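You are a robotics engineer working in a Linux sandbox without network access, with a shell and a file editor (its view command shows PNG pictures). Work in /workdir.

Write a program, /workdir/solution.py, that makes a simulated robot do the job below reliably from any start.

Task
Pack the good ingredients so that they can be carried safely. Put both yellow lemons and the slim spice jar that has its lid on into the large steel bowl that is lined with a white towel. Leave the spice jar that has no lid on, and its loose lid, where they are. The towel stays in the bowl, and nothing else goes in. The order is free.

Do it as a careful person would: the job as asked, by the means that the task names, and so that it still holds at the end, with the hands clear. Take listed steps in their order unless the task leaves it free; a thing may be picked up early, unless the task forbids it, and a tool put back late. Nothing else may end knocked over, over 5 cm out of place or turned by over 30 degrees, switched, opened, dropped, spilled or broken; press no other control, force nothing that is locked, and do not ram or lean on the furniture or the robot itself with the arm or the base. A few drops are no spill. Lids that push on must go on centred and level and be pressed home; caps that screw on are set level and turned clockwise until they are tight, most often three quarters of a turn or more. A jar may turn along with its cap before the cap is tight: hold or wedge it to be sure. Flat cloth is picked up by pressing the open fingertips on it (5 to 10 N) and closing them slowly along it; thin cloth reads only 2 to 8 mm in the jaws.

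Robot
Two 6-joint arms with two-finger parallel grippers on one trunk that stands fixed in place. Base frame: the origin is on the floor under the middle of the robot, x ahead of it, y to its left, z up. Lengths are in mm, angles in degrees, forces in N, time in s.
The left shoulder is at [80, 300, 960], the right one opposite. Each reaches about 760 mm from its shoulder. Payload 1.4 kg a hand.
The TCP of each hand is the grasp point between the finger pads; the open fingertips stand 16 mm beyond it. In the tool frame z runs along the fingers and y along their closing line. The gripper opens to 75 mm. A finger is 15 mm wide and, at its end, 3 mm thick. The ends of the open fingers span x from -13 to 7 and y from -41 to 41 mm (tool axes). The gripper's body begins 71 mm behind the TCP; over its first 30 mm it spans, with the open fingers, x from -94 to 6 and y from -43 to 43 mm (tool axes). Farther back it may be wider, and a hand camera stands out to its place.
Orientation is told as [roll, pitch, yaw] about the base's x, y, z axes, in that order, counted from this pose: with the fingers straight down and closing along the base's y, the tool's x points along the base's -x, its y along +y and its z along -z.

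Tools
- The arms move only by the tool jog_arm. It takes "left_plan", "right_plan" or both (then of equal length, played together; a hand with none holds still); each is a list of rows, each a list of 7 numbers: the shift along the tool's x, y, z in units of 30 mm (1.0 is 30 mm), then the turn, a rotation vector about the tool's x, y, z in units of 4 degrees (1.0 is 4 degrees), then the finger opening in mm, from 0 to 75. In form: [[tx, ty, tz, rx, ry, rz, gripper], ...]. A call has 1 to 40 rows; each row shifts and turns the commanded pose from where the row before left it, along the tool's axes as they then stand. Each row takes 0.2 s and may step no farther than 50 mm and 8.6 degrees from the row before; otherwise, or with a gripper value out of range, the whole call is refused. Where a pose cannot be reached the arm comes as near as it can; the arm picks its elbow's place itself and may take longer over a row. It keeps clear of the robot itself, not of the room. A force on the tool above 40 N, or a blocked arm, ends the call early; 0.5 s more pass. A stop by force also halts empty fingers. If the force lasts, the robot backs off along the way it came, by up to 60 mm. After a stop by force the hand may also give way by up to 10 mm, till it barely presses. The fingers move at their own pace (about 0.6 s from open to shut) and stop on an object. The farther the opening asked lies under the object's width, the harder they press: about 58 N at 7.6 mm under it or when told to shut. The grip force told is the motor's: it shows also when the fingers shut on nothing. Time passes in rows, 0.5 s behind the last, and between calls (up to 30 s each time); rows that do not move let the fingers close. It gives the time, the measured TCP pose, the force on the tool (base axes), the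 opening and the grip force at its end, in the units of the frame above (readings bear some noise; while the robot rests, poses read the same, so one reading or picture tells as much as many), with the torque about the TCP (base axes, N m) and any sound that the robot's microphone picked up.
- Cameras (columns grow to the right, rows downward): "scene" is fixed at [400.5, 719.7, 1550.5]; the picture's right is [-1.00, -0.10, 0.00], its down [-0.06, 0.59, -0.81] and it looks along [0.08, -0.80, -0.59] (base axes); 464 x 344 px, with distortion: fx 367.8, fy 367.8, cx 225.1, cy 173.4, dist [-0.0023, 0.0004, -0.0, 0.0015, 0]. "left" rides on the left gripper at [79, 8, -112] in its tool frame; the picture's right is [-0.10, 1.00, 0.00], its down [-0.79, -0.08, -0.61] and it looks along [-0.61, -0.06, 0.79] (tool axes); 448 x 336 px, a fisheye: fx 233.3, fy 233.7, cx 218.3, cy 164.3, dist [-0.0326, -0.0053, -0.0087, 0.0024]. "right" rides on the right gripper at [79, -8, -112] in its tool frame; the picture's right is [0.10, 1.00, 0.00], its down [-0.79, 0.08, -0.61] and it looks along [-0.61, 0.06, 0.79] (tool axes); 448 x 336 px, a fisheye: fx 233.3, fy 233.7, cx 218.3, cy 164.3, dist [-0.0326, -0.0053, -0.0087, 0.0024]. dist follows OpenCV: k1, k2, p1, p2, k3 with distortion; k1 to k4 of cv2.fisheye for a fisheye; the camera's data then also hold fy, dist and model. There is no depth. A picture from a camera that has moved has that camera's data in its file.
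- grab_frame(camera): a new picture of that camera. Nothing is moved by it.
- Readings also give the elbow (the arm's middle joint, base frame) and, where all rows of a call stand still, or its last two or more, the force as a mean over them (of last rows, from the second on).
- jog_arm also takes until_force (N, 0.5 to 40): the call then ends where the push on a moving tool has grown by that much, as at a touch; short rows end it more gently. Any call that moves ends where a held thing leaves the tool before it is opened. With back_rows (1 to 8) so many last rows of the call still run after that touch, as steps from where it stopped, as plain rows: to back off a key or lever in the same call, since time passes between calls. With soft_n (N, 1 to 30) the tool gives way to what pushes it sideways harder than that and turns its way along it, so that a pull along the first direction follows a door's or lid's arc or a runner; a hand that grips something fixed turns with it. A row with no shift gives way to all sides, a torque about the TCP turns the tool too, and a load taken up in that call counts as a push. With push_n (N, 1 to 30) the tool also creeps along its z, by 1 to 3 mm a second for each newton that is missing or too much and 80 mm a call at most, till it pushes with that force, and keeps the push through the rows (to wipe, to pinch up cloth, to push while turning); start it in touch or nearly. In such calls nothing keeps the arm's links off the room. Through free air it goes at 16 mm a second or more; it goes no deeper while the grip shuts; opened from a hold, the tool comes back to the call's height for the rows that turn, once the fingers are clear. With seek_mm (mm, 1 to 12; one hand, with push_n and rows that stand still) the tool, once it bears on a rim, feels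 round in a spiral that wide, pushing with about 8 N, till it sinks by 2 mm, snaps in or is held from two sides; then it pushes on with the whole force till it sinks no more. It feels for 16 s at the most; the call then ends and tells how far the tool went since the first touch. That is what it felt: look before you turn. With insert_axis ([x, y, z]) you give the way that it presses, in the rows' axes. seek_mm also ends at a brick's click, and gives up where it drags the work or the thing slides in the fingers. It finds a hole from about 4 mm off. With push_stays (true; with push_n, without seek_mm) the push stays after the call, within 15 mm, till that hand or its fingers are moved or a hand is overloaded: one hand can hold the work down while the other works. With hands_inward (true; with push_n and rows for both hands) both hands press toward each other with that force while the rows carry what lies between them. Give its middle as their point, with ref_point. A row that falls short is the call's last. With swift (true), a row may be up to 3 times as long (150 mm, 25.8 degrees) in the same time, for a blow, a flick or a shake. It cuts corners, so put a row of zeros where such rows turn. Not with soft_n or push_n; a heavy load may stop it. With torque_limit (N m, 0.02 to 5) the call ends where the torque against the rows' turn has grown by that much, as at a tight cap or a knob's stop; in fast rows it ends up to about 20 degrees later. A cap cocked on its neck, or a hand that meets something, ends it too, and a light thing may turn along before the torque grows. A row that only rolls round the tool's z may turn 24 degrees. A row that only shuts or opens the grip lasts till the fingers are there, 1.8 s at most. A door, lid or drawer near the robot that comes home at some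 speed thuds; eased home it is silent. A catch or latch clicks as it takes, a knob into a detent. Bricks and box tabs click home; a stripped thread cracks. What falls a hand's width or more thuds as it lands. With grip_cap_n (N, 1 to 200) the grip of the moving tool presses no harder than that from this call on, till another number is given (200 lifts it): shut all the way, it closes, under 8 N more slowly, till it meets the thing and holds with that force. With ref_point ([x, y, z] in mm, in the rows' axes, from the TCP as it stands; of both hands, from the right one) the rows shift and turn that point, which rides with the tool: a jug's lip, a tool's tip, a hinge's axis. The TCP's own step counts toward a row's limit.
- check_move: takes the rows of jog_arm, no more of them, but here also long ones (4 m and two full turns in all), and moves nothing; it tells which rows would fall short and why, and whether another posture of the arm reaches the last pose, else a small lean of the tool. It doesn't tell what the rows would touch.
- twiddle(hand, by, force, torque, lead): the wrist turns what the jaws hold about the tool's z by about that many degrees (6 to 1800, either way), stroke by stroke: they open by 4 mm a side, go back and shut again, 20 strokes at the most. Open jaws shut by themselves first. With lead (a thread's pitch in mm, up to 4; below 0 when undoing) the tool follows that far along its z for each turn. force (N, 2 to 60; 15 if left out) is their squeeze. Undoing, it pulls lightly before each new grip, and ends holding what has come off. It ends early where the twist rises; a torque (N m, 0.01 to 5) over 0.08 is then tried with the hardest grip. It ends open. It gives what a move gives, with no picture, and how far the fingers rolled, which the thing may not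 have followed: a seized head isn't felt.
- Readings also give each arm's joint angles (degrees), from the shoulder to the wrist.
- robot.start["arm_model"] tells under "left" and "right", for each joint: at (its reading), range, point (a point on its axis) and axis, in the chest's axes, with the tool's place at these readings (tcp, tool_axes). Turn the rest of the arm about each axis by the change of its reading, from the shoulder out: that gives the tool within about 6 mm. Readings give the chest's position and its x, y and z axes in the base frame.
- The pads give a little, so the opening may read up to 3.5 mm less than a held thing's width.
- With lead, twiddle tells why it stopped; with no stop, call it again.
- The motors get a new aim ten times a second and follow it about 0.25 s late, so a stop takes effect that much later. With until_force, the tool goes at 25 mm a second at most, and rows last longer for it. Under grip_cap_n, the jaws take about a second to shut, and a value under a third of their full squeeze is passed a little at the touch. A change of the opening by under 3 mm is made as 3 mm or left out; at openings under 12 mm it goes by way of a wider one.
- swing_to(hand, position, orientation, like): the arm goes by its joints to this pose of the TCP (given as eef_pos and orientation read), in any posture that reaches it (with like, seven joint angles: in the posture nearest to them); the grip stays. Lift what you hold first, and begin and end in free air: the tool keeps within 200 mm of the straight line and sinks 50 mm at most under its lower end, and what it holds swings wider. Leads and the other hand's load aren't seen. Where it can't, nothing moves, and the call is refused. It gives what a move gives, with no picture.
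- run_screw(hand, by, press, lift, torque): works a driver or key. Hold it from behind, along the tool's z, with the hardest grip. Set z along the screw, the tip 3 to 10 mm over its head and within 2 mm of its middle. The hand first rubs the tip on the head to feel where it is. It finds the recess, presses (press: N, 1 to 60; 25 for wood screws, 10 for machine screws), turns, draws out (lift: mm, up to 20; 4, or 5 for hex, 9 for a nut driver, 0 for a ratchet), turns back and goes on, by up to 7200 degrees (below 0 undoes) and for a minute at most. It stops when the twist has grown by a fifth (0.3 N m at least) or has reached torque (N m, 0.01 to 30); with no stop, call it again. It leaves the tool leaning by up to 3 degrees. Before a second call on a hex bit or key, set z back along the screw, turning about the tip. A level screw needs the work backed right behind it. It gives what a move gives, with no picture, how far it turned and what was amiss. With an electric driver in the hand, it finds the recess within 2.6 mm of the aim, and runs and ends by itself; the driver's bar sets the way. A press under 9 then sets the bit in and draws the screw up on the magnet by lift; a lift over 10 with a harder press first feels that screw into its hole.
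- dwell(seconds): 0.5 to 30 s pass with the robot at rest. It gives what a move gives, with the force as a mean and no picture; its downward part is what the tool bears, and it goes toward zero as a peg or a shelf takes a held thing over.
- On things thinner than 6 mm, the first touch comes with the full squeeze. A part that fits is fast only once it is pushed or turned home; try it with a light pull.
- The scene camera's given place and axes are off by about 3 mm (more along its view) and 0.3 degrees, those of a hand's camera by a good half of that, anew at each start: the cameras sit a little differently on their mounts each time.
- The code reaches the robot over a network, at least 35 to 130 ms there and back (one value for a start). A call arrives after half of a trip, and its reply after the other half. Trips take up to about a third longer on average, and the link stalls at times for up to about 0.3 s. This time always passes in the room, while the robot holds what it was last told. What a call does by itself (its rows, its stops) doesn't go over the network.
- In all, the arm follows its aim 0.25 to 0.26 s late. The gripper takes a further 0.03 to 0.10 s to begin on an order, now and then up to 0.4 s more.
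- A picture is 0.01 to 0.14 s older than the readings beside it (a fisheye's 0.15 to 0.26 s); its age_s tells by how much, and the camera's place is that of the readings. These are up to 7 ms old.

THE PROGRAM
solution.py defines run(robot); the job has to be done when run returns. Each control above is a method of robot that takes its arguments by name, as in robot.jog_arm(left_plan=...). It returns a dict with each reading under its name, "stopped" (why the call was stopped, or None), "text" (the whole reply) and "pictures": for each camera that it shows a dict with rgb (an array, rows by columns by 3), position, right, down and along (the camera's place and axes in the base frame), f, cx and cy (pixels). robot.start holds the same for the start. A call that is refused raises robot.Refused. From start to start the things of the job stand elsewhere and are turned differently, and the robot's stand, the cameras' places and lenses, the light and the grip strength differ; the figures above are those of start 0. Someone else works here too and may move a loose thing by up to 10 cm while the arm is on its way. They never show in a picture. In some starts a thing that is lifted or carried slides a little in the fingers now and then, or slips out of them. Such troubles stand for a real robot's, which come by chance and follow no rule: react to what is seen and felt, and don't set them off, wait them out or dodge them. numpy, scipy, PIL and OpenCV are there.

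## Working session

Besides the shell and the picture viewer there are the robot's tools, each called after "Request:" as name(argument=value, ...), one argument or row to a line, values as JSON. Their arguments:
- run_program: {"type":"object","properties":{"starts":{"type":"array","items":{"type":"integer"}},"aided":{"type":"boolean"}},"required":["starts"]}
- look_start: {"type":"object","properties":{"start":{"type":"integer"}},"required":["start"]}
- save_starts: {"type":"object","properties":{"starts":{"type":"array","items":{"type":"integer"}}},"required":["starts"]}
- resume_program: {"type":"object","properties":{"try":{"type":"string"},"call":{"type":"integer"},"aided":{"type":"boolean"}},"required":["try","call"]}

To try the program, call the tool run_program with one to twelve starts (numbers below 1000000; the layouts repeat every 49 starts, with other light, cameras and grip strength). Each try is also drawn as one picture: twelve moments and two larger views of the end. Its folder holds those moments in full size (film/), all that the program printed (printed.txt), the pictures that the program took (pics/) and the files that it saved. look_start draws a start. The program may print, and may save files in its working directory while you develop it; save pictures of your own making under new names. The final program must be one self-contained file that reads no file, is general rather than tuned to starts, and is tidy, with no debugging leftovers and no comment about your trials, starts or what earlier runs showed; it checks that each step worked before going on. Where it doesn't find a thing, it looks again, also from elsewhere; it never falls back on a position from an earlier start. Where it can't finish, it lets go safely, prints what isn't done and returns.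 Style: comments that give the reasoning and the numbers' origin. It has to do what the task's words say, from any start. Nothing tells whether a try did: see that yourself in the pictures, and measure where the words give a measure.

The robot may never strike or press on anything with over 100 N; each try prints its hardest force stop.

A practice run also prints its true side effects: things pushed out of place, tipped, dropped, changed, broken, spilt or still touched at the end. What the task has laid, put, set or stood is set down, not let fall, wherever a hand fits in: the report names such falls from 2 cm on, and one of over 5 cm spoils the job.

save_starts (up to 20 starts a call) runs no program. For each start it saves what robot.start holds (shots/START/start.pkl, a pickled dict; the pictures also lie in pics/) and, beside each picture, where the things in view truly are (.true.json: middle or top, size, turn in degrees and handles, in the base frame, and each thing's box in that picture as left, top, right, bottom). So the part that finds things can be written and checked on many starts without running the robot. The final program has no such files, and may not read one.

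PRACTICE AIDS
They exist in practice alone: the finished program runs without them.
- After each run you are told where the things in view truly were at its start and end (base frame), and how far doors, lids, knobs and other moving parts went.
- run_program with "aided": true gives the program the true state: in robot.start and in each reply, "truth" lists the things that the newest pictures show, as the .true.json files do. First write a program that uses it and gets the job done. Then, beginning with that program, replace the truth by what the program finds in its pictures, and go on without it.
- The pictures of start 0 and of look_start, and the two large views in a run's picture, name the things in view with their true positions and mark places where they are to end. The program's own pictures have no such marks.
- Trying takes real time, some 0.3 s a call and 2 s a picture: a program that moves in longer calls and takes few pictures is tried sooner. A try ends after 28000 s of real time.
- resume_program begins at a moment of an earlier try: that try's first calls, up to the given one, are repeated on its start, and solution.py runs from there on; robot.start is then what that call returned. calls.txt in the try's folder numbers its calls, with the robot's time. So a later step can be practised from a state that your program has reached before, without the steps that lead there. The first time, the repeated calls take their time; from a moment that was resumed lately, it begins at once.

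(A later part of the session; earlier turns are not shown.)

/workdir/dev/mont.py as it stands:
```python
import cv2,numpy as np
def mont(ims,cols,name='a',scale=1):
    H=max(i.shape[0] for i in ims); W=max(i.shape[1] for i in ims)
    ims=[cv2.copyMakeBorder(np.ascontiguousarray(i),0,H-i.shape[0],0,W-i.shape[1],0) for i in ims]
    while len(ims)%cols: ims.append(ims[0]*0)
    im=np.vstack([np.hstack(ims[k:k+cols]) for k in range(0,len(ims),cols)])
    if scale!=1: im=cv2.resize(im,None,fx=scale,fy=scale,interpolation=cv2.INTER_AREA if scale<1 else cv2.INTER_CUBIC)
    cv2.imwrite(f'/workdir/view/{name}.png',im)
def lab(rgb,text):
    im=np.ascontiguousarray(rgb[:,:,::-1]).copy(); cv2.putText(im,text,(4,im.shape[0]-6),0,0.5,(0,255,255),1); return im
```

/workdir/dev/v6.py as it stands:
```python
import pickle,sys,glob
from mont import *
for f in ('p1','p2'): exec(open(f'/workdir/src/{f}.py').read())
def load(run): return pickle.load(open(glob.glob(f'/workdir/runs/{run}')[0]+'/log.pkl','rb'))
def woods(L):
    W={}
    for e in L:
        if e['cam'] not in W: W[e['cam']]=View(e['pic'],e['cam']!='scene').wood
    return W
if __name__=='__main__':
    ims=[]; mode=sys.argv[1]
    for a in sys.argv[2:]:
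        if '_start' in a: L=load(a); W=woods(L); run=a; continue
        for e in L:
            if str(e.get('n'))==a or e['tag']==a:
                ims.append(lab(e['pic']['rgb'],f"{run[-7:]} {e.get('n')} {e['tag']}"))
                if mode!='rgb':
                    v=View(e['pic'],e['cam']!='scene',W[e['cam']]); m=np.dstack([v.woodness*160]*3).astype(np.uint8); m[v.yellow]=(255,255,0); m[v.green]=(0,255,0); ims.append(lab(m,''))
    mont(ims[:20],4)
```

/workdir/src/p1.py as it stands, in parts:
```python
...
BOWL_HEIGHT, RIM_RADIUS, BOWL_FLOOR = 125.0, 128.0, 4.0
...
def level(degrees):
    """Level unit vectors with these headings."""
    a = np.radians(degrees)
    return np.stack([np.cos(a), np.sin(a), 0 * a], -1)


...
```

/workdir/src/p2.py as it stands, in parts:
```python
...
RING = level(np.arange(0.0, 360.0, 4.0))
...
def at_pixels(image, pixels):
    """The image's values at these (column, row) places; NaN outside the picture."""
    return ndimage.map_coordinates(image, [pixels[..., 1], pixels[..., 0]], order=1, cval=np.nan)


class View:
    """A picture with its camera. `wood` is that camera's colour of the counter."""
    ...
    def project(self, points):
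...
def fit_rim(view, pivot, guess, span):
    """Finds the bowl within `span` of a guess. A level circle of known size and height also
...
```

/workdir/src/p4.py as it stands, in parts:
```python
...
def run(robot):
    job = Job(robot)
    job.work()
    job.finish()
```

View /workdir/runs/008_start2/film.png

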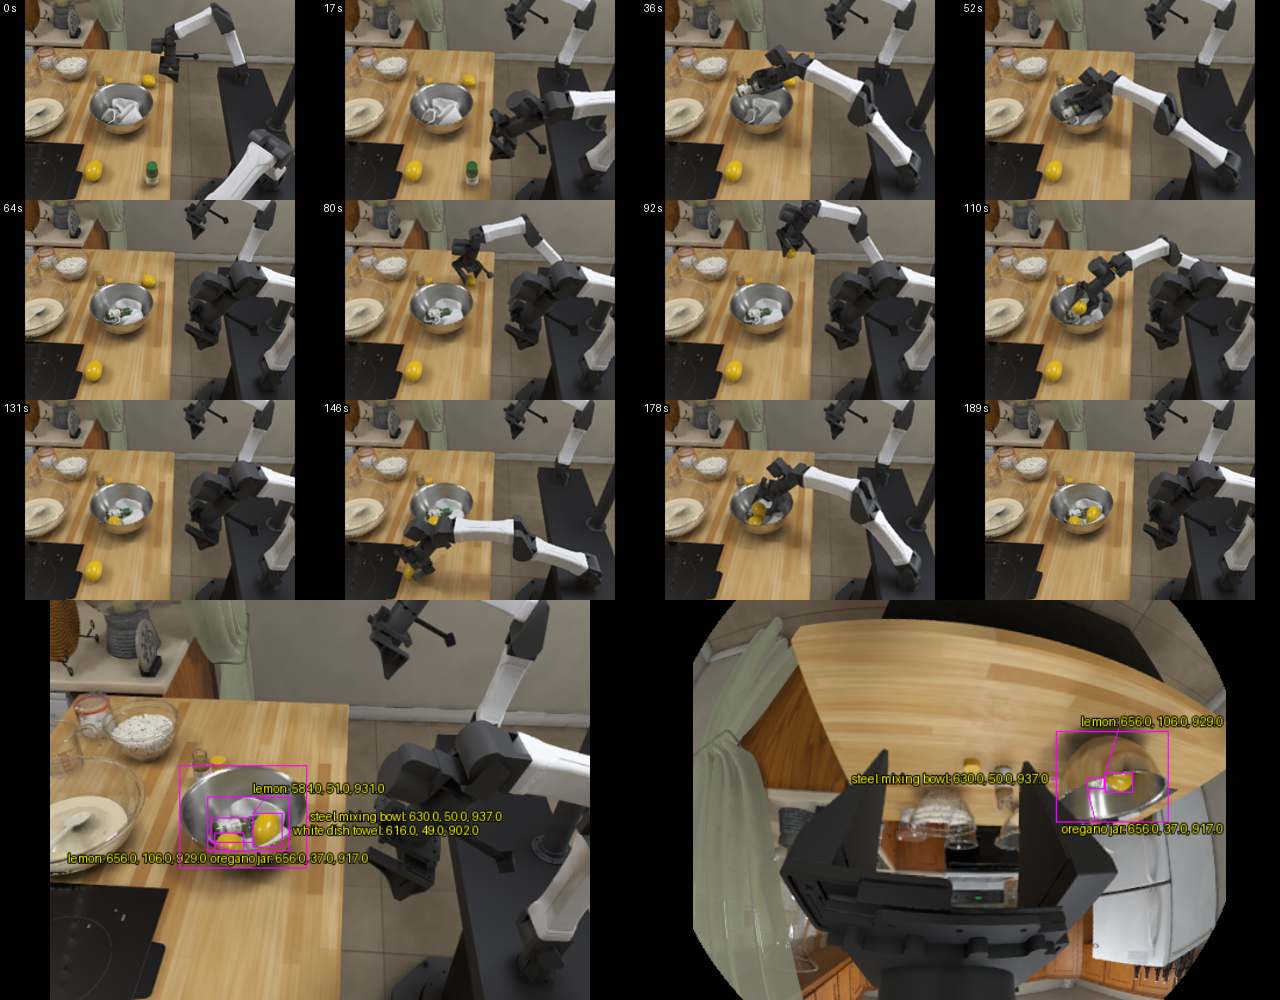

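Request:
run_program(
  starts=[1,3,4,5,6,7,9,10,11,12],
  aided=true,
)

```text
start 1: the program ran to its end; ended at 194 s after 166 calls; force stops 0; side effects: none; picture: runs/009_start1/film.png
truly, at the start (base frame, mm): oregano jar middle [466.0, 260.0, 925.0], turned 105.0 degrees; lemon middle [565.0, 235.0, 903.0]; lemon middle [549.0, -310.0, 903.0]; lid middle [466.0, 260.0, 969.0], turned 105.0 degrees; white dish towel middle [576.0, -1.0, 919.0], its own corners [[532.0, 42.0, 892.0], [547.0, -53.0, 890.0], [638.0, -30.0, 919.0], [625.0, 78.0, 956.0]], 20% lying open; steel mixing bowl middle [580.0, 0.0, 937.0], turned -90.0 degrees; cumin jar middle [720.0, -200.0, 925.0], turned -90.0 degrees
truly, at the end (base frame, mm): oregano jar middle [603.0, -12.0, 919.0], turned -62.0 degrees; lemon middle [600.0, 56.0, 930.0]; lemon middle [544.0, 21.0, 935.0]; lid middle [563.0, -32.0, 922.0], turned -62.0 degrees; lid middle [700.0, -280.0, 884.0], turned -90.0 degrees; steel mixing bowl middle [580.0, 0.0, 937.0], turned -90.0 degrees
Done: both lemons and the closed jar were seen in the bowl.
calls 166 clock 193 pics 38

start 3: the program ran to its end; ended at 219 s after 171 calls; force stops 0; side effects: none; picture: runs/009_start3/film.png
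truly, at the start (base frame, mm): oregano jar middle [598.0, 195.0, 925.0], turned 115.0 degrees; lemon middle [599.0, 270.0, 903.0]; lemon middle [517.0, -336.0, 903.0]; white dish towel middle [526.0, -51.0, 919.0], its own corners [[482.0, -8.0, 892.0], [497.0, -103.0, 890.0], [588.0, -80.0, 919.0], [575.0, 28.0, 956.0]], 20% lying open; steel mixing bowl middle [530.0, -50.0, 937.0], turned -90.0 degrees; lid middle [598.0, 195.0, 969.0], turned 115.0 degrees; lid middle [650.0, -330.0, 884.0], turned -90.0 degrees; cumin jar middle [670.0, -250.0, 925.0], turned -90.0 degrees
truly, at the end (base frame, mm): oregano jar middle [549.0, -53.0, 922.0], turned 117.0 degrees; lemon middle [534.0, 5.0, 930.0]; lemon middle [579.0, -98.0, 933.0]; lid middle [511.0, -76.0, 923.0], turned 117.0 degrees; steel mixing bowl middle [531.0, -50.0, 937.0], turned -89.0 degrees; white dish towel middle [522.0, -51.0, 903.0], its own corners [[482.0, -16.0, 891.0], [499.0, -102.0, 888.0], [587.0, -88.0, 899.0], [529.0, 26.0, 903.0]], 21% lying open; lid middle [650.0, -330.0, 884.0], turned -90.0 degrees; cumin jar middle [670.0, -250.0, 925.0], turned -90.0 degrees
truly, parts that move: induction plate minus key slides from 0 (shut) to 2 (open) mm: -0 at the start, -0 to -0 on the way, -0 at the end; induction plate plus key slides from 0 (shut) to 2 (open) mm: -0 at the start, -0 to -0 on the way, -0 at the end; induction plate power key slides from 0 (shut) to 2 (open) mm: -0 at the start, -0 to -0 on the way, -0 at the end
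Setback: the lemon has slid in the fingers
Done: both lemons and the closed jar were seen in the bowl.
calls 171 clock 218 pics 40

start 4: the program ran to its end; ended at 233 s after 188 calls; force stops 0; side effects: lemon was let fall 4 cm into its place; picture: runs/009_start4/film.png
truly, at the start (base frame, mm): oregano jar middle [492.0, 296.0, 925.0], turned 48.0 degrees; steel bowl top [630.0, 0.0, 879.0], turned -90.0 degrees; lemon middle [652.0, 306.0, 903.0]; lemon middle [563.0, -303.0, 903.0]; lid middle [492.0, 296.0, 969.0], turned 48.0 degrees; lid middle [750.0, -280.0, 884.0], turned -90.0 degrees; white dish towel middle [626.0, -1.0, 919.0], its own corners [[582.0, 42.0, 892.0], [597.0, -53.0, 890.0], [688.0, -30.0, 919.0], [675.0, 78.0, 956.0]], 20% lying open; steel mixing bowl middle [630.0, 0.0, 937.0], turned -90.0 degrees; cumin jar middle [770.0, -200.0, 925.0], turned -90.0 degrees
truly, at the end (base frame, mm): oregano jar middle [627.0, -37.0, 929.0], turned 176.0 degrees; lemon middle [691.0, -17.0, 931.0]; lemon middle [649.0, 49.0, 918.0]
Setback: the left arm was stopped: stopped in row 7 (left hand): the held thing left the tool; the commanded pose is now the measured one
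Done: both lemons and the closed jar were seen in the bowl.
calls 188 clock 232 pics 44

start 5: the program ran to its end; ended at 205 s after 158 calls; force stops 0; side effects: none; picture: runs/009_start5/film.png
truly, at the start (base frame, mm): oregano jar middle [457.0, 303.0, 925.0], turned 35.0 degrees; steel bowl top [530.0, 50.0, 879.0], turned -90.0 degrees; lemon middle [613.0, 245.0, 903.0]; lemon middle [393.0, -218.0, 903.0]; lid middle [457.0, 303.0, 969.0], turned 35.0 degrees; lid middle [650.0, -230.0, 884.0], turned -90.0 degrees; white dish towel middle [526.0, 49.0, 919.0], its own corners [[482.0, 92.0, 892.0], [497.0, -3.0, 890.0], [588.0, 20.0, 919.0], [575.0, 128.0, 956.0]], 20% lying open; steel mixing bowl middle [530.0, 50.0, 937.0], turned -90.0 degrees; cumin jar middle [670.0, -150.0, 925.0], turned -90.0 degrees
truly, at the end (base frame, mm): oregano jar middle [552.0, 38.0, 919.0], turned -72.0 degrees; lemon middle [550.0, 110.0, 933.0]; lemon middle [487.0, 64.0, 932.0]; steel mixing bowl middle [530.0, 50.0, 937.0], turned -90.0 degrees; white dish towel middle [524.0, 48.0, 900.0], its own corners [[494.0, 90.0, 882.0], [497.0, -3.0, 889.0], [593.0, 12.0, 907.0], [525.0, 125.0, 914.0]], 21% lying open; lid middle [512.0, 18.0, 923.0], turned -72.0 degrees; lid middle [650.0, -230.0, 884.0], turned -90.0 degrees; cumin jar middle [670.0, -150.0, 925.0], turned -90.0 degrees
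Done: both lemons and the closed jar were seen in the bowl.
calls 158 clock 204 pics 38

start 6: the program ran to its end; ended at 200 s after 162 calls; force stops 0; side effects: none; picture: runs/009_start6/film.png
truly, at the start (base frame, mm): oregano jar middle [515.0, 234.0, 925.0], turned -101.0 degrees; lemon middle [663.0, 303.0, 903.0]; lemon middle [534.0, -373.0, 903.0]; lid middle [515.0, 234.0, 969.0], turned -101.0 degrees; lid middle [700.0, -280.0, 884.0], turned -90.0 degrees; white dish towel middle [576.0, -1.0, 919.0], its own corners [[532.0, 42.0, 892.0], [547.0, -53.0, 890.0], [638.0, -30.0, 919.0], [625.0, 78.0, 956.0]], 20% lying open; steel mixing bowl middle [580.0, 0.0, 937.0], turned -90.0 degrees; cumin jar middle [720.0, -200.0, 925.0], turned -90.0 degrees
truly, at the end (base frame, mm): oregano jar middle [626.0, -6.0, 923.0], turned 6.0 degrees; lemon middle [579.0, -51.0, 928.0]; lemon middle [562.0, 33.0, 931.0]; lid middle [700.0, -280.0, 884.0], turned -90.0 degrees; steel mixing bowl middle [580.0, 0.0, 937.0], turned -90.0 degrees
truly, parts that move: induction plate power key slides from 0 (shut) to 2 (open) mm: -0 at the start, -0 to -0 on the way, -0 at the end; induction plate minus key slides from 0 (shut) to 2 (open) mm: -0 at the start, -0 to -0 on the way, -0 at the end; induction plate plus key slides from 0 (shut) to 2 (open) mm: -0 at the start, -0 to -0 on the way, -0 at the end
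Done: both lemons and the closed jar were seen in the bowl.
calls 162 clock 200 pics 38

start 7: the program ran to its end; ended at 200 s after 165 calls; force stops 0; side effects: none; picture: runs/009_start7/film.png
truly, at the start (base frame, mm): oregano jar middle [565.0, 218.0, 925.0], turned 47.0 degrees; lemon middle [709.0, 244.0, 903.0]; lemon middle [615.0, -279.0, 903.0]; lid middle [565.0, 218.0, 969.0], turned 47.0 degrees; lid middle [750.0, -280.0, 884.0], turned -90.0 degrees; white dish towel middle [626.0, -1.0, 919.0], its own corners [[582.0, 42.0, 892.0], [597.0, -53.0, 890.0], [688.0, -30.0, 919.0], [675.0, 78.0, 956.0]], 20% lying open; steel mixing bowl middle [630.0, 0.0, 937.0], turned -90.0 degrees; cumin jar middle [770.0, -200.0, 925.0], turned -90.0 degrees
truly, at the end (base frame, mm): oregano jar middle [654.0, -13.0, 919.0], turned -70.0 degrees; lemon middle [622.0, -73.0, 939.0]; lemon middle [636.0, 62.0, 928.0]
Done: both lemons and the closed jar were seen in the bowl.
calls 165 clock 199 pics 38

start 9: the program ran to its end; ended at 256 s after 203 calls; force stops 0; side effects: none; picture: runs/009_start9/film.png
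truly, at the start (base frame, mm): oregano jar middle [526.0, 284.0, 925.0], turned 72.0 degrees; steel bowl top [630.0, 50.0, 879.0], turned -90.0 degrees; lemon middle [696.0, 280.0, 903.0]; lemon middle [499.0, -301.0, 903.0]; lid middle [750.0, -230.0, 884.0], turned -90.0 degrees; lid middle [526.0, 284.0, 969.0], turned 72.0 degrees; cumin jar middle [770.0, -150.0, 925.0], turned -90.0 degrees; white dish towel middle [626.0, 49.0, 919.0], its own corners [[582.0, 92.0, 892.0], [597.0, -3.0, 890.0], [688.0, 20.0, 919.0], [675.0, 128.0, 956.0]], 20% lying open; steel mixing bowl middle [630.0, 50.0, 937.0], turned -90.0 degrees
truly, at the end (base frame, mm): oregano jar middle [656.0, 56.0, 923.0], turned -60.0 degrees; lemon middle [627.0, -16.0, 933.0]; lemon middle [635.0, 109.0, 925.0]; steel mixing bowl middle [630.0, 50.0, 937.0], turned -90.0 degrees
Done: both lemons and the closed jar were seen in the bowl.
calls 203 clock 256 pics 51

start 10: the program ran to its end; ended at 184 s after 151 calls; force stops 0; side effects: lemon was let fall 4 cm into its place; picture: runs/009_start10/film.png
truly, at the start (base frame, mm): oregano jar middle [530.0, 266.0, 925.0], turned -31.0 degrees; lemon middle [651.0, 253.0, 903.0]; lemon middle [554.0, -299.0, 903.0]; lid middle [530.0, 266.0, 969.0], turned -31.0 degrees; lid middle [750.0, -280.0, 884.0], turned -90.0 degrees; white dish towel middle [626.0, -1.0, 919.0], its own corners [[582.0, 42.0, 892.0], [597.0, -53.0, 890.0], [688.0, -30.0, 919.0], [675.0, 78.0, 956.0]], 20% lying open; steel mixing bowl middle [630.0, 0.0, 937.0], turned -90.0 degrees; cumin jar middle [770.0, -200.0, 925.0], turned -90.0 degrees
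truly, at the end (base frame, mm): oregano jar middle [650.0, -26.0, 919.0], turned 98.0 degrees; lemon middle [649.0, 53.0, 922.0]; lemon middle [702.0, 19.0, 944.0]; lid middle [605.0, -29.0, 921.0], turned 98.0 degrees
Done: both lemons and the closed jar were seen in the bowl.
calls 151 clock 183 pics 39

start 11: the program ran to its end; ended at 197 s after 161 calls; force stops 0; side effects: lemon was let fall 4 cm into its place; picture: runs/009_start11/film.png
truly, at the start (base frame, mm): oregano jar middle [456.0, 279.0, 925.0], turned 107.0 degrees; lemon middle [570.0, 308.0, 903.0]; lemon middle [454.0, -270.0, 903.0]; lid middle [456.0, 279.0, 969.0], turned 107.0 degrees; white dish towel middle [576.0, 49.0, 919.0], its own corners [[532.0, 92.0, 892.0], [547.0, -3.0, 890.0], [638.0, 20.0, 919.0], [625.0, 128.0, 956.0]], 20% lying open; steel mixing bowl middle [580.0, 50.0, 937.0], turned -90.0 degrees; lid middle [700.0, -230.0, 884.0], turned -90.0 degrees; cumin jar middle [720.0, -150.0, 925.0], turned -90.0 degrees
truly, at the end (base frame, mm): oregano jar middle [604.0, 63.0, 922.0], turned -57.0 degrees; lemon middle [568.0, -13.0, 934.0]; lemon middle [583.0, 114.0, 930.0]; steel mixing bowl middle [578.0, 50.0, 937.0], turned -88.0 degrees; lid middle [566.0, 40.0, 924.0], turned -57.0 degrees; white dish towel middle [570.0, 49.0, 904.0], its own corners [[530.0, 87.0, 890.0], [547.0, -1.0, 888.0], [636.0, 14.0, 910.0], [584.0, 124.0, 900.0]], 21% lying open; lid middle [700.0, -230.0, 884.0], turned -90.0 degrees
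Done: both lemons and the closed jar were seen in the bowl.
calls 161 clock 196 pics 39

start 12: the program ran to its end; ended at 201 s after 165 calls; force stops 0; side effects: none; picture: runs/009_start12/film.png
truly, at the start (base frame, mm): oregano jar middle [442.0, 191.0, 925.0], turned -148.0 degrees; lemon middle [582.0, 215.0, 903.0]; lemon middle [521.0, -319.0, 903.0]; lid middle [442.0, 191.0, 969.0], turned -148.0 degrees; white dish towel middle [576.0, -1.0, 919.0], its own corners [[532.0, 42.0, 892.0], [547.0, -53.0, 890.0], [638.0, -30.0, 919.0], [625.0, 78.0, 956.0]], 20% lying open; steel mixing bowl middle [580.0, 0.0, 937.0], turned -90.0 degrees; cumin jar middle [720.0, -200.0, 925.0], turned -90.0 degrees
truly, at the end (base frame, mm): oregano jar middle [604.0, -3.0, 919.0], turned 132.0 degrees; lemon middle [536.0, -56.0, 943.0]; lemon middle [565.0, 56.0, 930.0]; lid middle [571.0, -32.0, 913.0], turned 132.0 degrees; lid middle [700.0, -280.0, 884.0], turned -90.0 degrees; steel mixing bowl middle [580.0, 0.0, 937.0], turned -90.0 degrees
Done: both lemons and the closed jar were seen in the bowl.
calls 165 clock 200 pics 38
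```

```bash
cd /workdir; cat > dev/rel.sh <<'EOF'
#!/bin/bash
# release summary of runs
for r in "$@"; do echo == $r; grep -E ' (lower|release|STOP|TEXT|REFUSED) |  T .* (down|open) ' $r/notes.txt | sed -E 's/(cumi|whit|indu|stee|big |biga|smal|glas|lid)\[[^]]*\]//g; s/ +/ /g' | sed -E 's/(lower [a-z]+ \[[^]]*\] [0-9.]+) \[.* ([-0-9.]+ [-0-9.]+ [-0-9.]+ [-0-9.]+) ?\]/\1 ... \2/' | cut -c1-130; done
EOF
chmod +x dev/rel.sh; dev/rel.sh runs/009_start4 runs/009_start10 runs/009_start11; grep -E 'in hand|aim|STOP' runs/009_start4/notes.txt | grep -v '  T ' | cut -c1-200
```

```text
== runs/009_start4
 30.2 #21 STOP stopped in row 7 (left hand): the held thing left the tool; the commanded pose is now the measured one | ght_elbow:
 47.7 #32 TEXT (right hand out of reach, approached as far as the arm can: row 2 (row 2: joint 4 at its end (1 is at the shoulder)
 48.7 #33 TEXT (right hand out of reach, approached as far as the arm can: row 2 (row 2: joint 4 at its end (1 is at the shoulder)
 49.5 #34 TEXT (right hand out of reach, approached as far as the arm can: row 1 (row 1: joint 4 at its end (1 is at the shoulder)
 71.6 #51 release (19 46 28 45 110 926 926 924 936 -66)
 104.0 #81 lower right [653.2 69.7 948.2] 943.0 ... 8.8 10.8 14.1 17.8
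 104.0 #82 T right down oreg[499,284,925] lemo[652,306,903] lemo[654,49,934] big[1010,15,935] 
 105.2 #84 T right open oreg[499,284,925] lemo[652,306,903] lemo[660,53,927] big[1010,15,935] 
 133.1 #102 release (18 -31 -17 45 -100 950 950 933 945 -48)
 138.4 #104 release (-19 -46 -47 54 -100 970 970 955 966 -28)
 160.0 #127 lower left [612.4 -48.3 963.8] 964.0 ... 3.1 5.9 4.2 3.9
 160.0 #128 T left down oreg[610,-50,958] lemo[652,306,903] lemo[650,49,918] big[1010,15,935] 
 161.3 #130 T left open oreg[634,-39,931] lemo[652,306,903] lemo[650,48,918] big[1010,15,935] 
 195.5 #154 release (46 19 -18 48 120 971 969 971 974 -26)
 218.7 #177 lower left [688.5 19.4 978.8] 975.0 ... 0.3 1.5 7.3 13.2
 218.7 #178 T left down oreg[629,-38,930] lemo[680,24,975] lemo[651,47,917] big[1010,15,935] 
 220.8 #180 T left open oreg[628,-37,929] lemo[692,-18,931] lemo[651,48,917] big[1010,15,935] 
== runs/009_start10
 29.1 #20 release (36 0 -38 45 100 943 943 931 948 -51)
 52.5 #44 lower left [677.8 -9. 951.2] 935.9 ... 3.1 1.6 7.2 12.1
 52.5 #45 T left down oreg[679,0,948] lemo[651,253,903] lemo[554,-299,903] big[1010,15,935] 
 53.8 #47 T left open oreg[664,-22,923] lemo[651,253,903] lemo[554,-299,903] big[1010,15,935] 
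 88.0 #69 release (24 59 2 48 100 940 940 938 965 -42)
 114.2 #95 lower left [663.6 62.2 940.2] 938.3 ... 1.5 -0.1 3. 7.2
 114.2 #96 T left down oreg[663,-17,921] lemo[652,60,941] lemo[554,-299,903] big[1010,15,935] 
 115.5 #98 T left open oreg[662,-16,921] lemo[665,58,933] lemo[554,-299,903] big[1010,15,935] 
 149.7 #121 release (-19 46 38 42 90 944 944 940 950 -51)
 154.9 #124 release (19 46 19 51 100 966 966 963 967 -33)
 169.9 #140 lower right [ 656.6 60.4 1013.6] 980.5 ... 0.9 -1.7 -0.3 6.1
 169.9 #141 T right down oreg[662,-16,921] lemo[653,58,927] lemo[656,50,993] big[1010,15,935] 
 171.4 #143 T right open oreg[650,-25,919] lemo[650,54,923] lemo[703,18,945] big[1010,15,935] 
== runs/009_start11
 27.5 #17 release (9 -16 -16 27 -90 932 932 915 931 -61)
 34.6 #21 release (31 18 -6 30 130 945 945 915 934 -54)
 66.6 #50 lower left [614.6 60.4 944.3] 930.3 ... 5.7 6.6 10.3 16.2
 66.6 #51 T left down oreg[620,68,940] lemo[570,308,903] lemo[454,-270,903] big[960,65,935] 
 67.8 #53 T left open oreg[607,61,922] lemo[570,308,903] lemo[454,-270,903] big[960,65,935] 
 100.5 #75 release (-24 -59 -46 33 -80 948 948 944 948 -49)
 124.2 #101 lower left [556. -20.4 950.3] 948.7 ... 3.9 5.3 5.2 7.6
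 124.2 #102 T left down oreg[607,62,922] lemo[561,-15,948] lemo[454,-270,903] big[960,65,935] 
 125.4 #104 T left open oreg[605,65,922] lemo[566,-14,936] lemo[454,-270,903] big[960,65,935] 
 161.1 #127 release (-24 59 53 42 110 949 949 948 956 -44)
 183.1 #150 lower right [550.6 126.2 978.8] 955.8 ... -4.7 -1.9 0.6 6.7
 183.1 #151 T right down oreg[605,65,922] lemo[568,-14,935] lemo[556,109,973] big[960,65,935] 
 184.3 #153 T right open oreg[604,63,922] lemo[568,-13,934] lemo[583,114,930] big[960,65,935] 
  30.2 #21 STOP stopped in row 7 (left hand): the held thing left the tool; the commanded pose is now the measured one | ght_elbow: [34.9, -297.0, 1219.9] / left joints allow a turn about the tool's z
  71.6 #51 in hand 50.9 [ 3.2 -0.  -2.4] 
  81.2 #54 in hand 50.9 [ 3.2  1.4 -6.8] 
  81.2 #54 aim ([ 624.7   15.3 1000. ] [-0.2  2.7  0. ] -22.7 0.29)
  84.3 #58 in hand 50.9 [ 3.7  2.1 -7.2] 
  84.3 #58 aim ([ 622.9   18.3 1000. ] [0.6 2.9 0. ] -23.2 0.24)
 133.1 #102 in hand 41.3 [ 4.1 -0.  -4.2] ((0.00 -6.0 -10.0 1.47))
 138.4 #104 in hand 41.0 [ 6.2  0.  -2. ] ((3.0 -6.0 -10.0 1.20))
 138.4 #104 aim ([ 648.3   -1.1 1000. ] [ 1.7 -7.7  0. ] -4.1 0.34)
 141.6 #106 in hand 41.0 [10.7  0.  -2.8] ((9.0 -6.0 15.0 1.46))
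 141.6 #106 aim ([ 630.1   -1.5 1000. ] [0.3 3.3 0. ] -12.4 0.49)
 144.2 #109 in hand 41.0 [10.7  0.  -2.8] ((9.0 -6.0 15.0 1.66))
 144.2 #109 aim ([ 631.5   -4.8 1000. ] [0.4 1.  0. ] -13.3 0.53)
 195.5 #154 in hand 53.1 [-2.6 -2.2  1.4] 
 202.5 #158 in hand 53.1 [-1.1 -0.6  0.7] 
 202.5 #158 aim ([ 630.1   -2.1 1000. ] [-0.4  1.8  0. ] -8.4 0.49)
 204.5 #161 in hand 53.1 [-1.  -0.5 -0. ] 
 204.5 #161 aim ([ 628.4   -5.4 1000. ] [-0.6  1.7  0. ] -8.4 0.51)
```

```bash
cd /workdir; for r in runs/009_*; do echo == $r; grep -E ' (aim|release) ' $r/notes.txt | grep -v '  T ' | sed -E 's/ +/ /g; s/ 1000\. //; s/ 0\. \]/]/' | awk '{ $1=""; print}' | cut -c1-62 | paste -sd' ' | sed 's/#[0-9]* release/\n R/g; s/ aim / /g' | cut -c1-330; done
```

```text
== runs/009_start1
 
 R (18 0 -40 30 90 931 931 920 937 -58)  #23 ([ 577.7 -0.1] [2.4 0.2] -12.0 0.37)  #27 ([ 578.5 1.3] [2.6 0.2] -11.1 0.34)  
 R (0 50 0 36 70 954 954 949 959 -39)  #78 ([ 575.9 -2.6] [0.5 2.1] -1.69 0.32)  #81 ([ 575.2 -5.6] [1.5 1.8] 3.7 0.38)  
 R (-35 35 50 33 80 951 951 947 951 -46)  #131 ([ 573.6 0.1] [-5.1 -0.4] -13.4 0.51)  #134 ([ 572.7 -1.5] [-5. -0.3] -15.0 0.56)
== runs/009_start10
 
 R (36 0 -38 45 100 943 943 931 948 -51)  #22 ([ 635.6 -1.2] [-1.1 0.6] -9.0 0.36)  #24 ([ 637.2 0.4] [-0.8 0.3] -8.5 0.33)  
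 R (24 59 2 48 100 940 940 938 965 -42)  #72 ([ 630.5 1.6] [-1.9 1.] -4.8 0.46)  #74 ([ 630.7 1.4] [-2.3 0.9] -4.0 0.49)  
 R (-19 46 38 42 90 944 944 940 950 -51)  #124 ([ 630. 17.1] [0.8 0.3] -18.2 0.32)  
 R (19 46 19 51 100 966 966 963 967 -33)  #126 ([ 635. 8.5] [-2.7 0.1] -20.3 0.30)  #129 ([ 637. 4.8] [-2.8 -0.2] -21.2 0.30)
== runs/009_start11
 
 R (9 -16 -16 27 -90 932 932 915 931 -61)  #21 ([ 590.8 41.6] [-4.9 -7.7] 17.9 0.37)  
 R (31 18 -6 30 130 945 945 915 934 -54)  #25 ([ 579.1 46.7] [-2.4 1.1] -9.3 0.50)  #28 ([ 578. 48.1] [-1.5 1.2] -7.7 0.46)  
 R (-24 -59 -46 33 -80 948 948 944 948 -49)  #78 ([ 579.5 47.7] [0.2 1.] -8.3 0.51)  #81 ([ 578.3 46.9] [0. 1.8] -8.6 0.57)  
 R (-24 59 53 42 110 949 949 948 956 -44)  #130 ([ 574. 57.2] [0. 4.3] -10.6 0.58)  #133 ([ 573.5 59.5] [0.4 4.] -12.0 0.50)
== runs/009_start12
 
 R (36 0 -20 36 110 940 940 918 935 -56)  #23 ([ 583.9 -1.4] [-1. 0.5] -6.5 0.43)  #26 ([ 583.5 -2.2] [-1.4 0.4] -5.5 0.46)  
 R (-19 46 50 33 110 937 937 933 940 -58)  #74 ([ 575.3 3.4] [0.5 2.1] -4.7 0.54)  #77 ([ 573.9 3.5] [0.1 2.4] -6.5 0.57)  
 R (-45 -45 -50 36 -70 961 961 949 959 -35)  #131 ([ 580.4 0.2] [0.1 1.2] -4.0 0.58)  #134 ([ 579.5 -1.3] [0.1 1.3] -4.3 0.59)
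== runs/009_start3
 
 R (18 0 -37 30 90 931 931 920 931 -60)  #27 ([ 528.4 -50.3] [1.7 2.2] -13.7 0.38)  #30 ([ 529.9 -49.6] [3. 0.9] -16.3 0.34)  
 R (0 50 -17 30 60 953 953 946 956 -38)  #82 ([ 527.7 -50.9] [1.9 1.6] -9.7 0.46)  #85 ([ 522.6 -53.2] [3.8 3.6] -4.1 0.50)  #87 ([ 523. -55.7] [3.1 2.3] -4.9 0.48)  
 R (45 -45 28 33 -70 949 949 948 955 -44)  
 R (45 -45 28 33 -70 956 956 947 956 -47)  #139 ([ 533.8 -52.2] [-0.6 2.] -5.7 0.56)  #141 ([ 534.5 -51.7] [-0.1 1.5] -5.9 0.57)
== runs/009_start4
 
 R (19 46 28 45 110 926 926 924 936 -66)  #54 ([ 624.7 15.3] [-0.2 2.7] -22.7 0.29)  #58 ([ 622.9 18.3] [0.6 2.9] -23.2 0.24)  
 R (18 -31 -17 45 -100 950 950 933 945 -48)  #104 ([ 648.3 -1.1] [ 1.7 -7.7] -4.1 0.34)  
 R (-19 -46 -47 54 -100 970 970 955 966 -28)  #106 ([ 630.1 -1.5] [0.3 3.3] -12.4 0.49)  #109 ([ 631.5 -4.8] [0.4 1.] -13.3 0.53)  
 R (46 19 -18 48 120 971 969 971 974 -26)  #158 ([ 630.1 -2.1] [-0.4 1.8] -8.4 0.49)  #161 ([ 628.4 -5.4] [-0.6 1.7] -8.4 0.51)
== runs/009_start5
 
 R (18 0 -18 18 120 929 929 911 921 -66)  #20 ([ 530.6 50.8] [-1.9 0.6] 0.28 0.58)  #22 ([ 531.6 50.4] [-2. 0.1] -0.34 0.60)  
 R (-35 35 47 27 80 938 938 937 942 -58)  #72 ([ 523.6 45.3] [-3.6 1.9] -12.4 0.43)  #75 ([ 524.7 43.8] [-1.8 3.6] -5.0 0.47)  
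 R (0 64 12 15 100 950 950 945 948 -47)  #127 ([ 529.3 54.6] [-1.3 -0.1] 3.6 0.56)  #130 ([ 528.8 55.6] [-1.1 0.2] 3.9 0.56)
== runs/009_start6
 
 R (31 -18 -20 36 -100 939 939 918 938 -57)  #23 ([ 578.1 3.7] [0.6 0.1] -5.1 0.30)  #25 ([ 577.7 4.] [0.8 0.1] -5.2 0.32)  
 R (-18 31 50 30 110 924 924 920 931 -73)  #74 ([ 578.2 5.6] [-2.8 0.3] -10.9 0.54)  #77 ([ 577. 3.6] [-2.6 1.5] -11.7 0.51)  
 R (0 -50 -10 33 -90 939 939 934 938 -58)  #129 ([ 575.9 -1.9] [-0.5 0.6] -5.1 0.59)  #131 ([ 575. -4.1] [-1.6 1.3] -4.7 0.58)
== runs/009_start7
 
 R (36 0 -38 45 100 946 946 932 948 -51)  #23 ([ 628. -7.3] [-3.1 1.9] -6.2 0.39)  #25 ([ 627. -11.6] [-5.4 2.] -5.2 0.33)  
 R (0 50 27 42 110 930 924 930 943 -55)  #76 ([ 631.1 -4.1] [-0.2 -0.6] -1.88 0.30)  #78 ([ 632.2 -4.3] [-0.2 -0.9] -1.67 0.33)  
 R (-24 -59 -58 51 -120 966 966 955 962 -31)  #132 ([ 624.5 -5.2] [1.3 0.8] -12.9 0.54)  #135 ([ 623.8 -5.4] [1.3 0.9] -13.3 0.53)
== runs/009_start9
 
 R (36 0 -24 39 110 942 942 919 939 -56)  #25 ([ 632. 47.7] [-0.6 2.2] -14.6 0.43)  #27 ([ 633.9 48.] [-1.2 1.4] -13.3 0.32)  
 R (0 64 31 51 110 947 947 944 961 -43)  #78 ([ 637.4 53.] [-1.6 -3.9] -3.2 0.38)  
 R (35 -35 31 54 -90 968 968 967 982 -21)  #83 ([ 767.8 171.2] [-1.9 -0.6] -14.7 0.33)  
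 R (35 -35 31 54 -90 968 968 967 982 -21)  
 R (0 64 41 51 120 947 947 944 962 -44)  #116 ([ 628.6 47.9] [-2.6 -2.1] -3.4 0.41)  
 R (-18 31 41 51 90 963 963 959 976 -27)  #120 ([ 628.9 44.1] [-3.1 -1.8] -5.7 0.40)  #124 ([ 627.7 44.8] [-2.7 -1.3] -5.1 0.47)  
 R (0 -64 -34 42 -90 959 959 952 957 -50)  #171 ([ 624.9 42.6] [-1.2 4.4] -13.4 0.66)  #173 ([ 625.4 42.7] [-1.3 4.5] -14.1 0.64)
```

```bash
cd /workdir/dev; cat > c1.py <<'EOF'
# rim-fit overlay: c1.py RUN n RUN n ...
from v6 import *
ims=[]
for a in sys.argv[1:]:
    if '_start' in a: L=load(a); W=woods(L); run=a; continue
    e=[e for e in L if str(e['n'])==a][0]
    v=View(e['pic'],e['cam']!='scene',W[e['cam']])
    b=[t for t in L[0]['truth'] if 'mixing' in t['name'] and 'steel' in t['name']][0]['centre']; b=np.array([b[0],b[1],1000.])
    tcp=np.array(e['read'][e['cam']+'_eef_pos'])
    fit=fit_rim(v,tcp,b,130)
    im=e['pic']['rgb'].copy(); m=np.dstack([v.woodness*200]*3).astype(np.uint8)
    for I in (im,m):
        for p in v.project(b+RIM_RADIUS*RING)[::2]: cv2.circle(I,(int(p[0]),int(p[1])),1,(255,0,0),-1)
        if fit:
            for p in fit.view.project(fit.bowl+RIM_RADIUS*RING)[::2]: cv2.circle(I,(int(p[0]),int(p[1])),1,(0,80,255),-1)
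    ims+= [lab(im,f'{run[-7:]} {a}'),lab(m,'')]
mont(ims,4)
EOF
python3 c1.py 009_start10 124 009_start11 21 009_start4 104 009_start9 78 83 116 && echo ok
```

```text
Traceback (most recent call last):
  File "/workdir/dev/c1.py", line 8, in <module>
    b=[t for t in L[0]['truth'] if 'mixing' in t['name'] and 'steel' in t['name']][0]['centre']; b=np.array([b[0],b[1],1000.])
      ~~~~~~~~~~~~~~~~~~~~~~~~~~~~~~~~~~~~~~~~~~~~~~~~~~~~~~~~~~~~~~~~~~~~~~~~~~~~^^^
IndexError: list index out of range
```

```bash
cd /workdir/dev; cat >> v6.py <<'EOF'

def true_bowl(L,e=None):
    i=len(L) if e is None else [k for k,x in enumerate(L) if x is e][0]
    for x in L[i::-1]+L[i:]:
        for t in x['truth'] or []:
            if t['name']=='steel mixing bowl' and 'centre' in t: return np.array([t['centre'][0],t['centre'][1],1000.])
            if t['name']=='steel bowl' and 'top' in t: return np.array([t['top'][0],t['top'][1],1000.])
EOF
sed -i "s/    b=\[t for t in L\[0\].*/    b=true_bowl(L,e)/" c1.py; python3 c1.py 009_start10 124 009_start11 21 009_start4 104 009_start9 78 83 116 && echo ok
```

```text
ok
```

View /workdir/view/a.png

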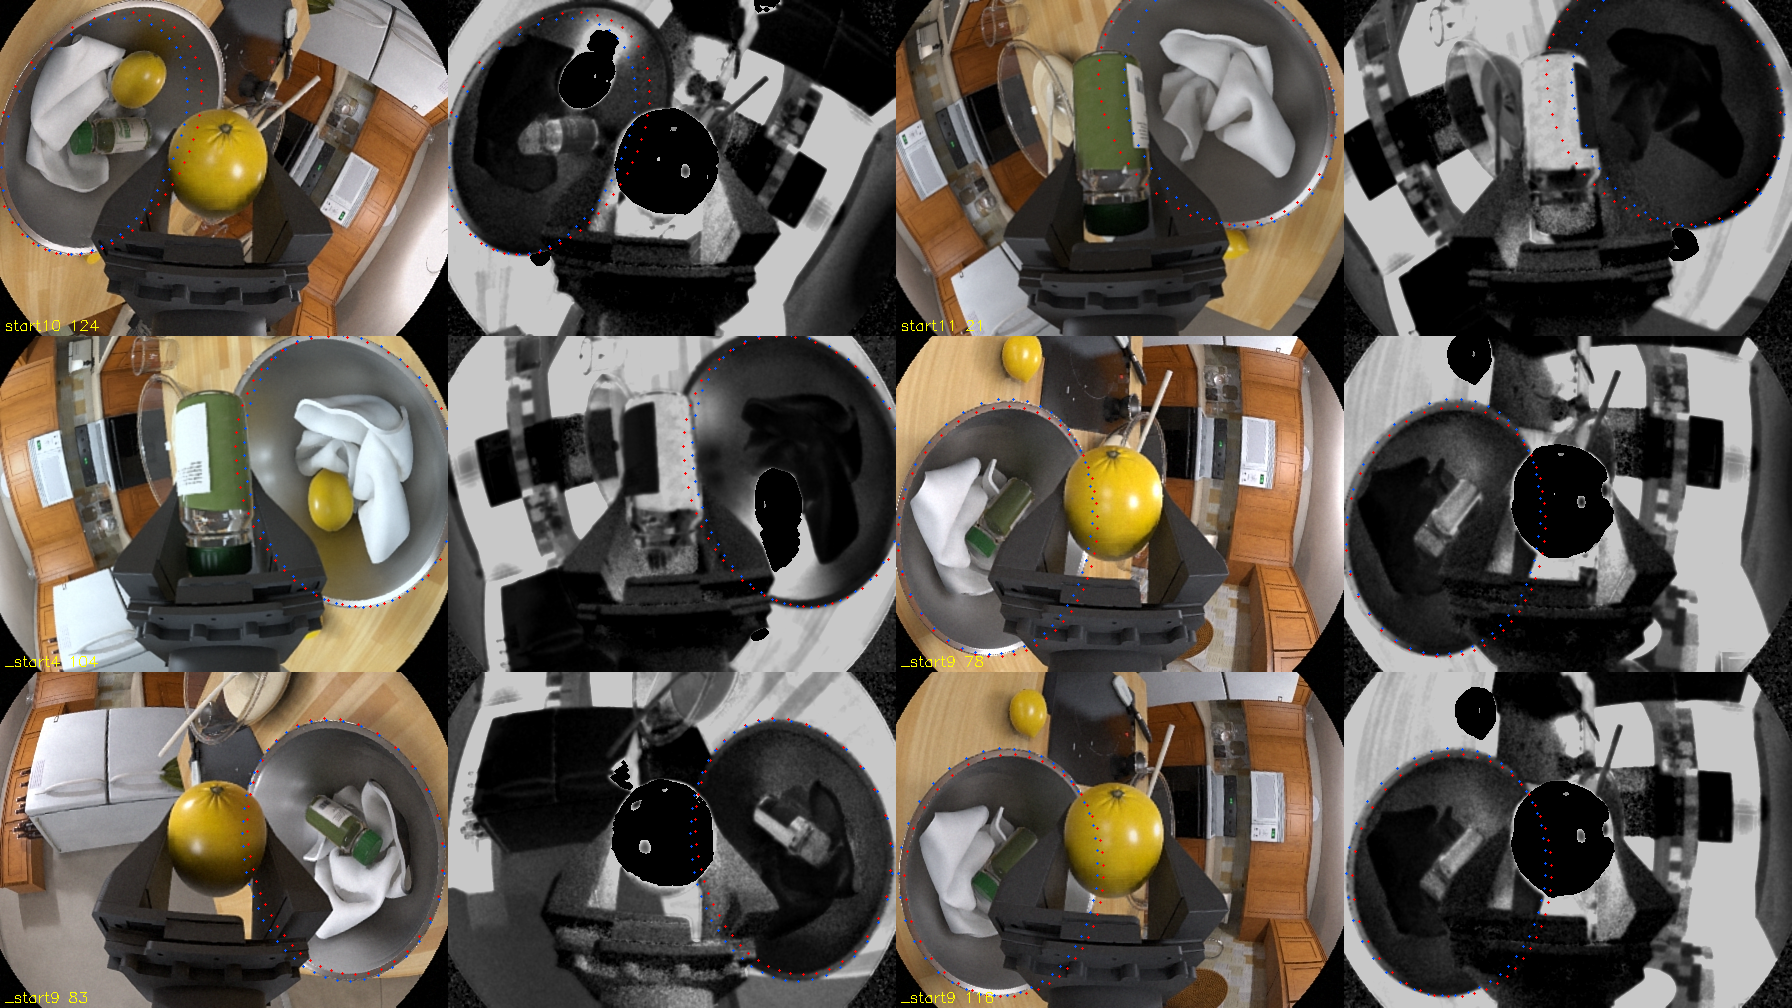

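```bash
cd /workdir/dev; cat > c2.py <<'EOF'
# mean profiles across the rim from good fits
from v6 import *
import matplotlib; matplotlib.use('Agg'); import matplotlib.pyplot as plt
EOF
python3 -c "import matplotlib; print(matplotlib.__version__)"; cat > c2.py <<'EOF'
from v6 import *
rows=[]
for run in sys.argv[1:]:
    L=load(run); W=woods(L)
    for e in [e for e in L if e['tag']=='aim'][-1:]+[e for e in L if e['tag']=='inspect'][:1]+L[:1]:
        v=View(e['pic'],e['cam']!='scene',W[e['cam']]); b=true_bowl(L,e)
        tcp=np.array(e['read'][e['cam']+'_eef_pos']) if e['cam']!='scene' else v.position
        fit=fit_rim(v,tcp,b,24)
        if not fit: continue
        ring=level(np.arange(0,360,1.0)); r=np.arange(108,148,0.5)
        px=fit.view.project(fit.bowl+r[:,None,None]*ring)
        im=np.dstack([np.nan_to_num(at_pixels(e['pic']['rgb'][...,k].astype(float),px)) for k in range(3)]).astype(np.uint8)
        im=cv2.resize(im,(540,80)); im[40,::6]=(255,0,0)
        cv2.putText(im,f"{run[-7:]} {e['tag']}",(2,10),0,0.35,(255,255,0))
        rows.append(im)
while len(rows)%3: rows.append(rows[-1]*0)
cv2.imwrite('/workdir/view/a.png',np.vstack([np.hstack(rows[i:i+3]) for i in range(0,len(rows),3)])[...,::-1])
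EOF
python3 c2.py 009_start1 009_start3 009_start5 009_start6 009_start7 009_start12 008_start8 008_start22 && echo ok
```

```text
okTraceback (most recent call last):
  File "<string>", line 1, in <module>
    import matplotlib; print(matplotlib.__version__)
    ^^^^^^^^^^^^^^^^^
ModuleNotFoundError: No module named 'matplotlib'
```

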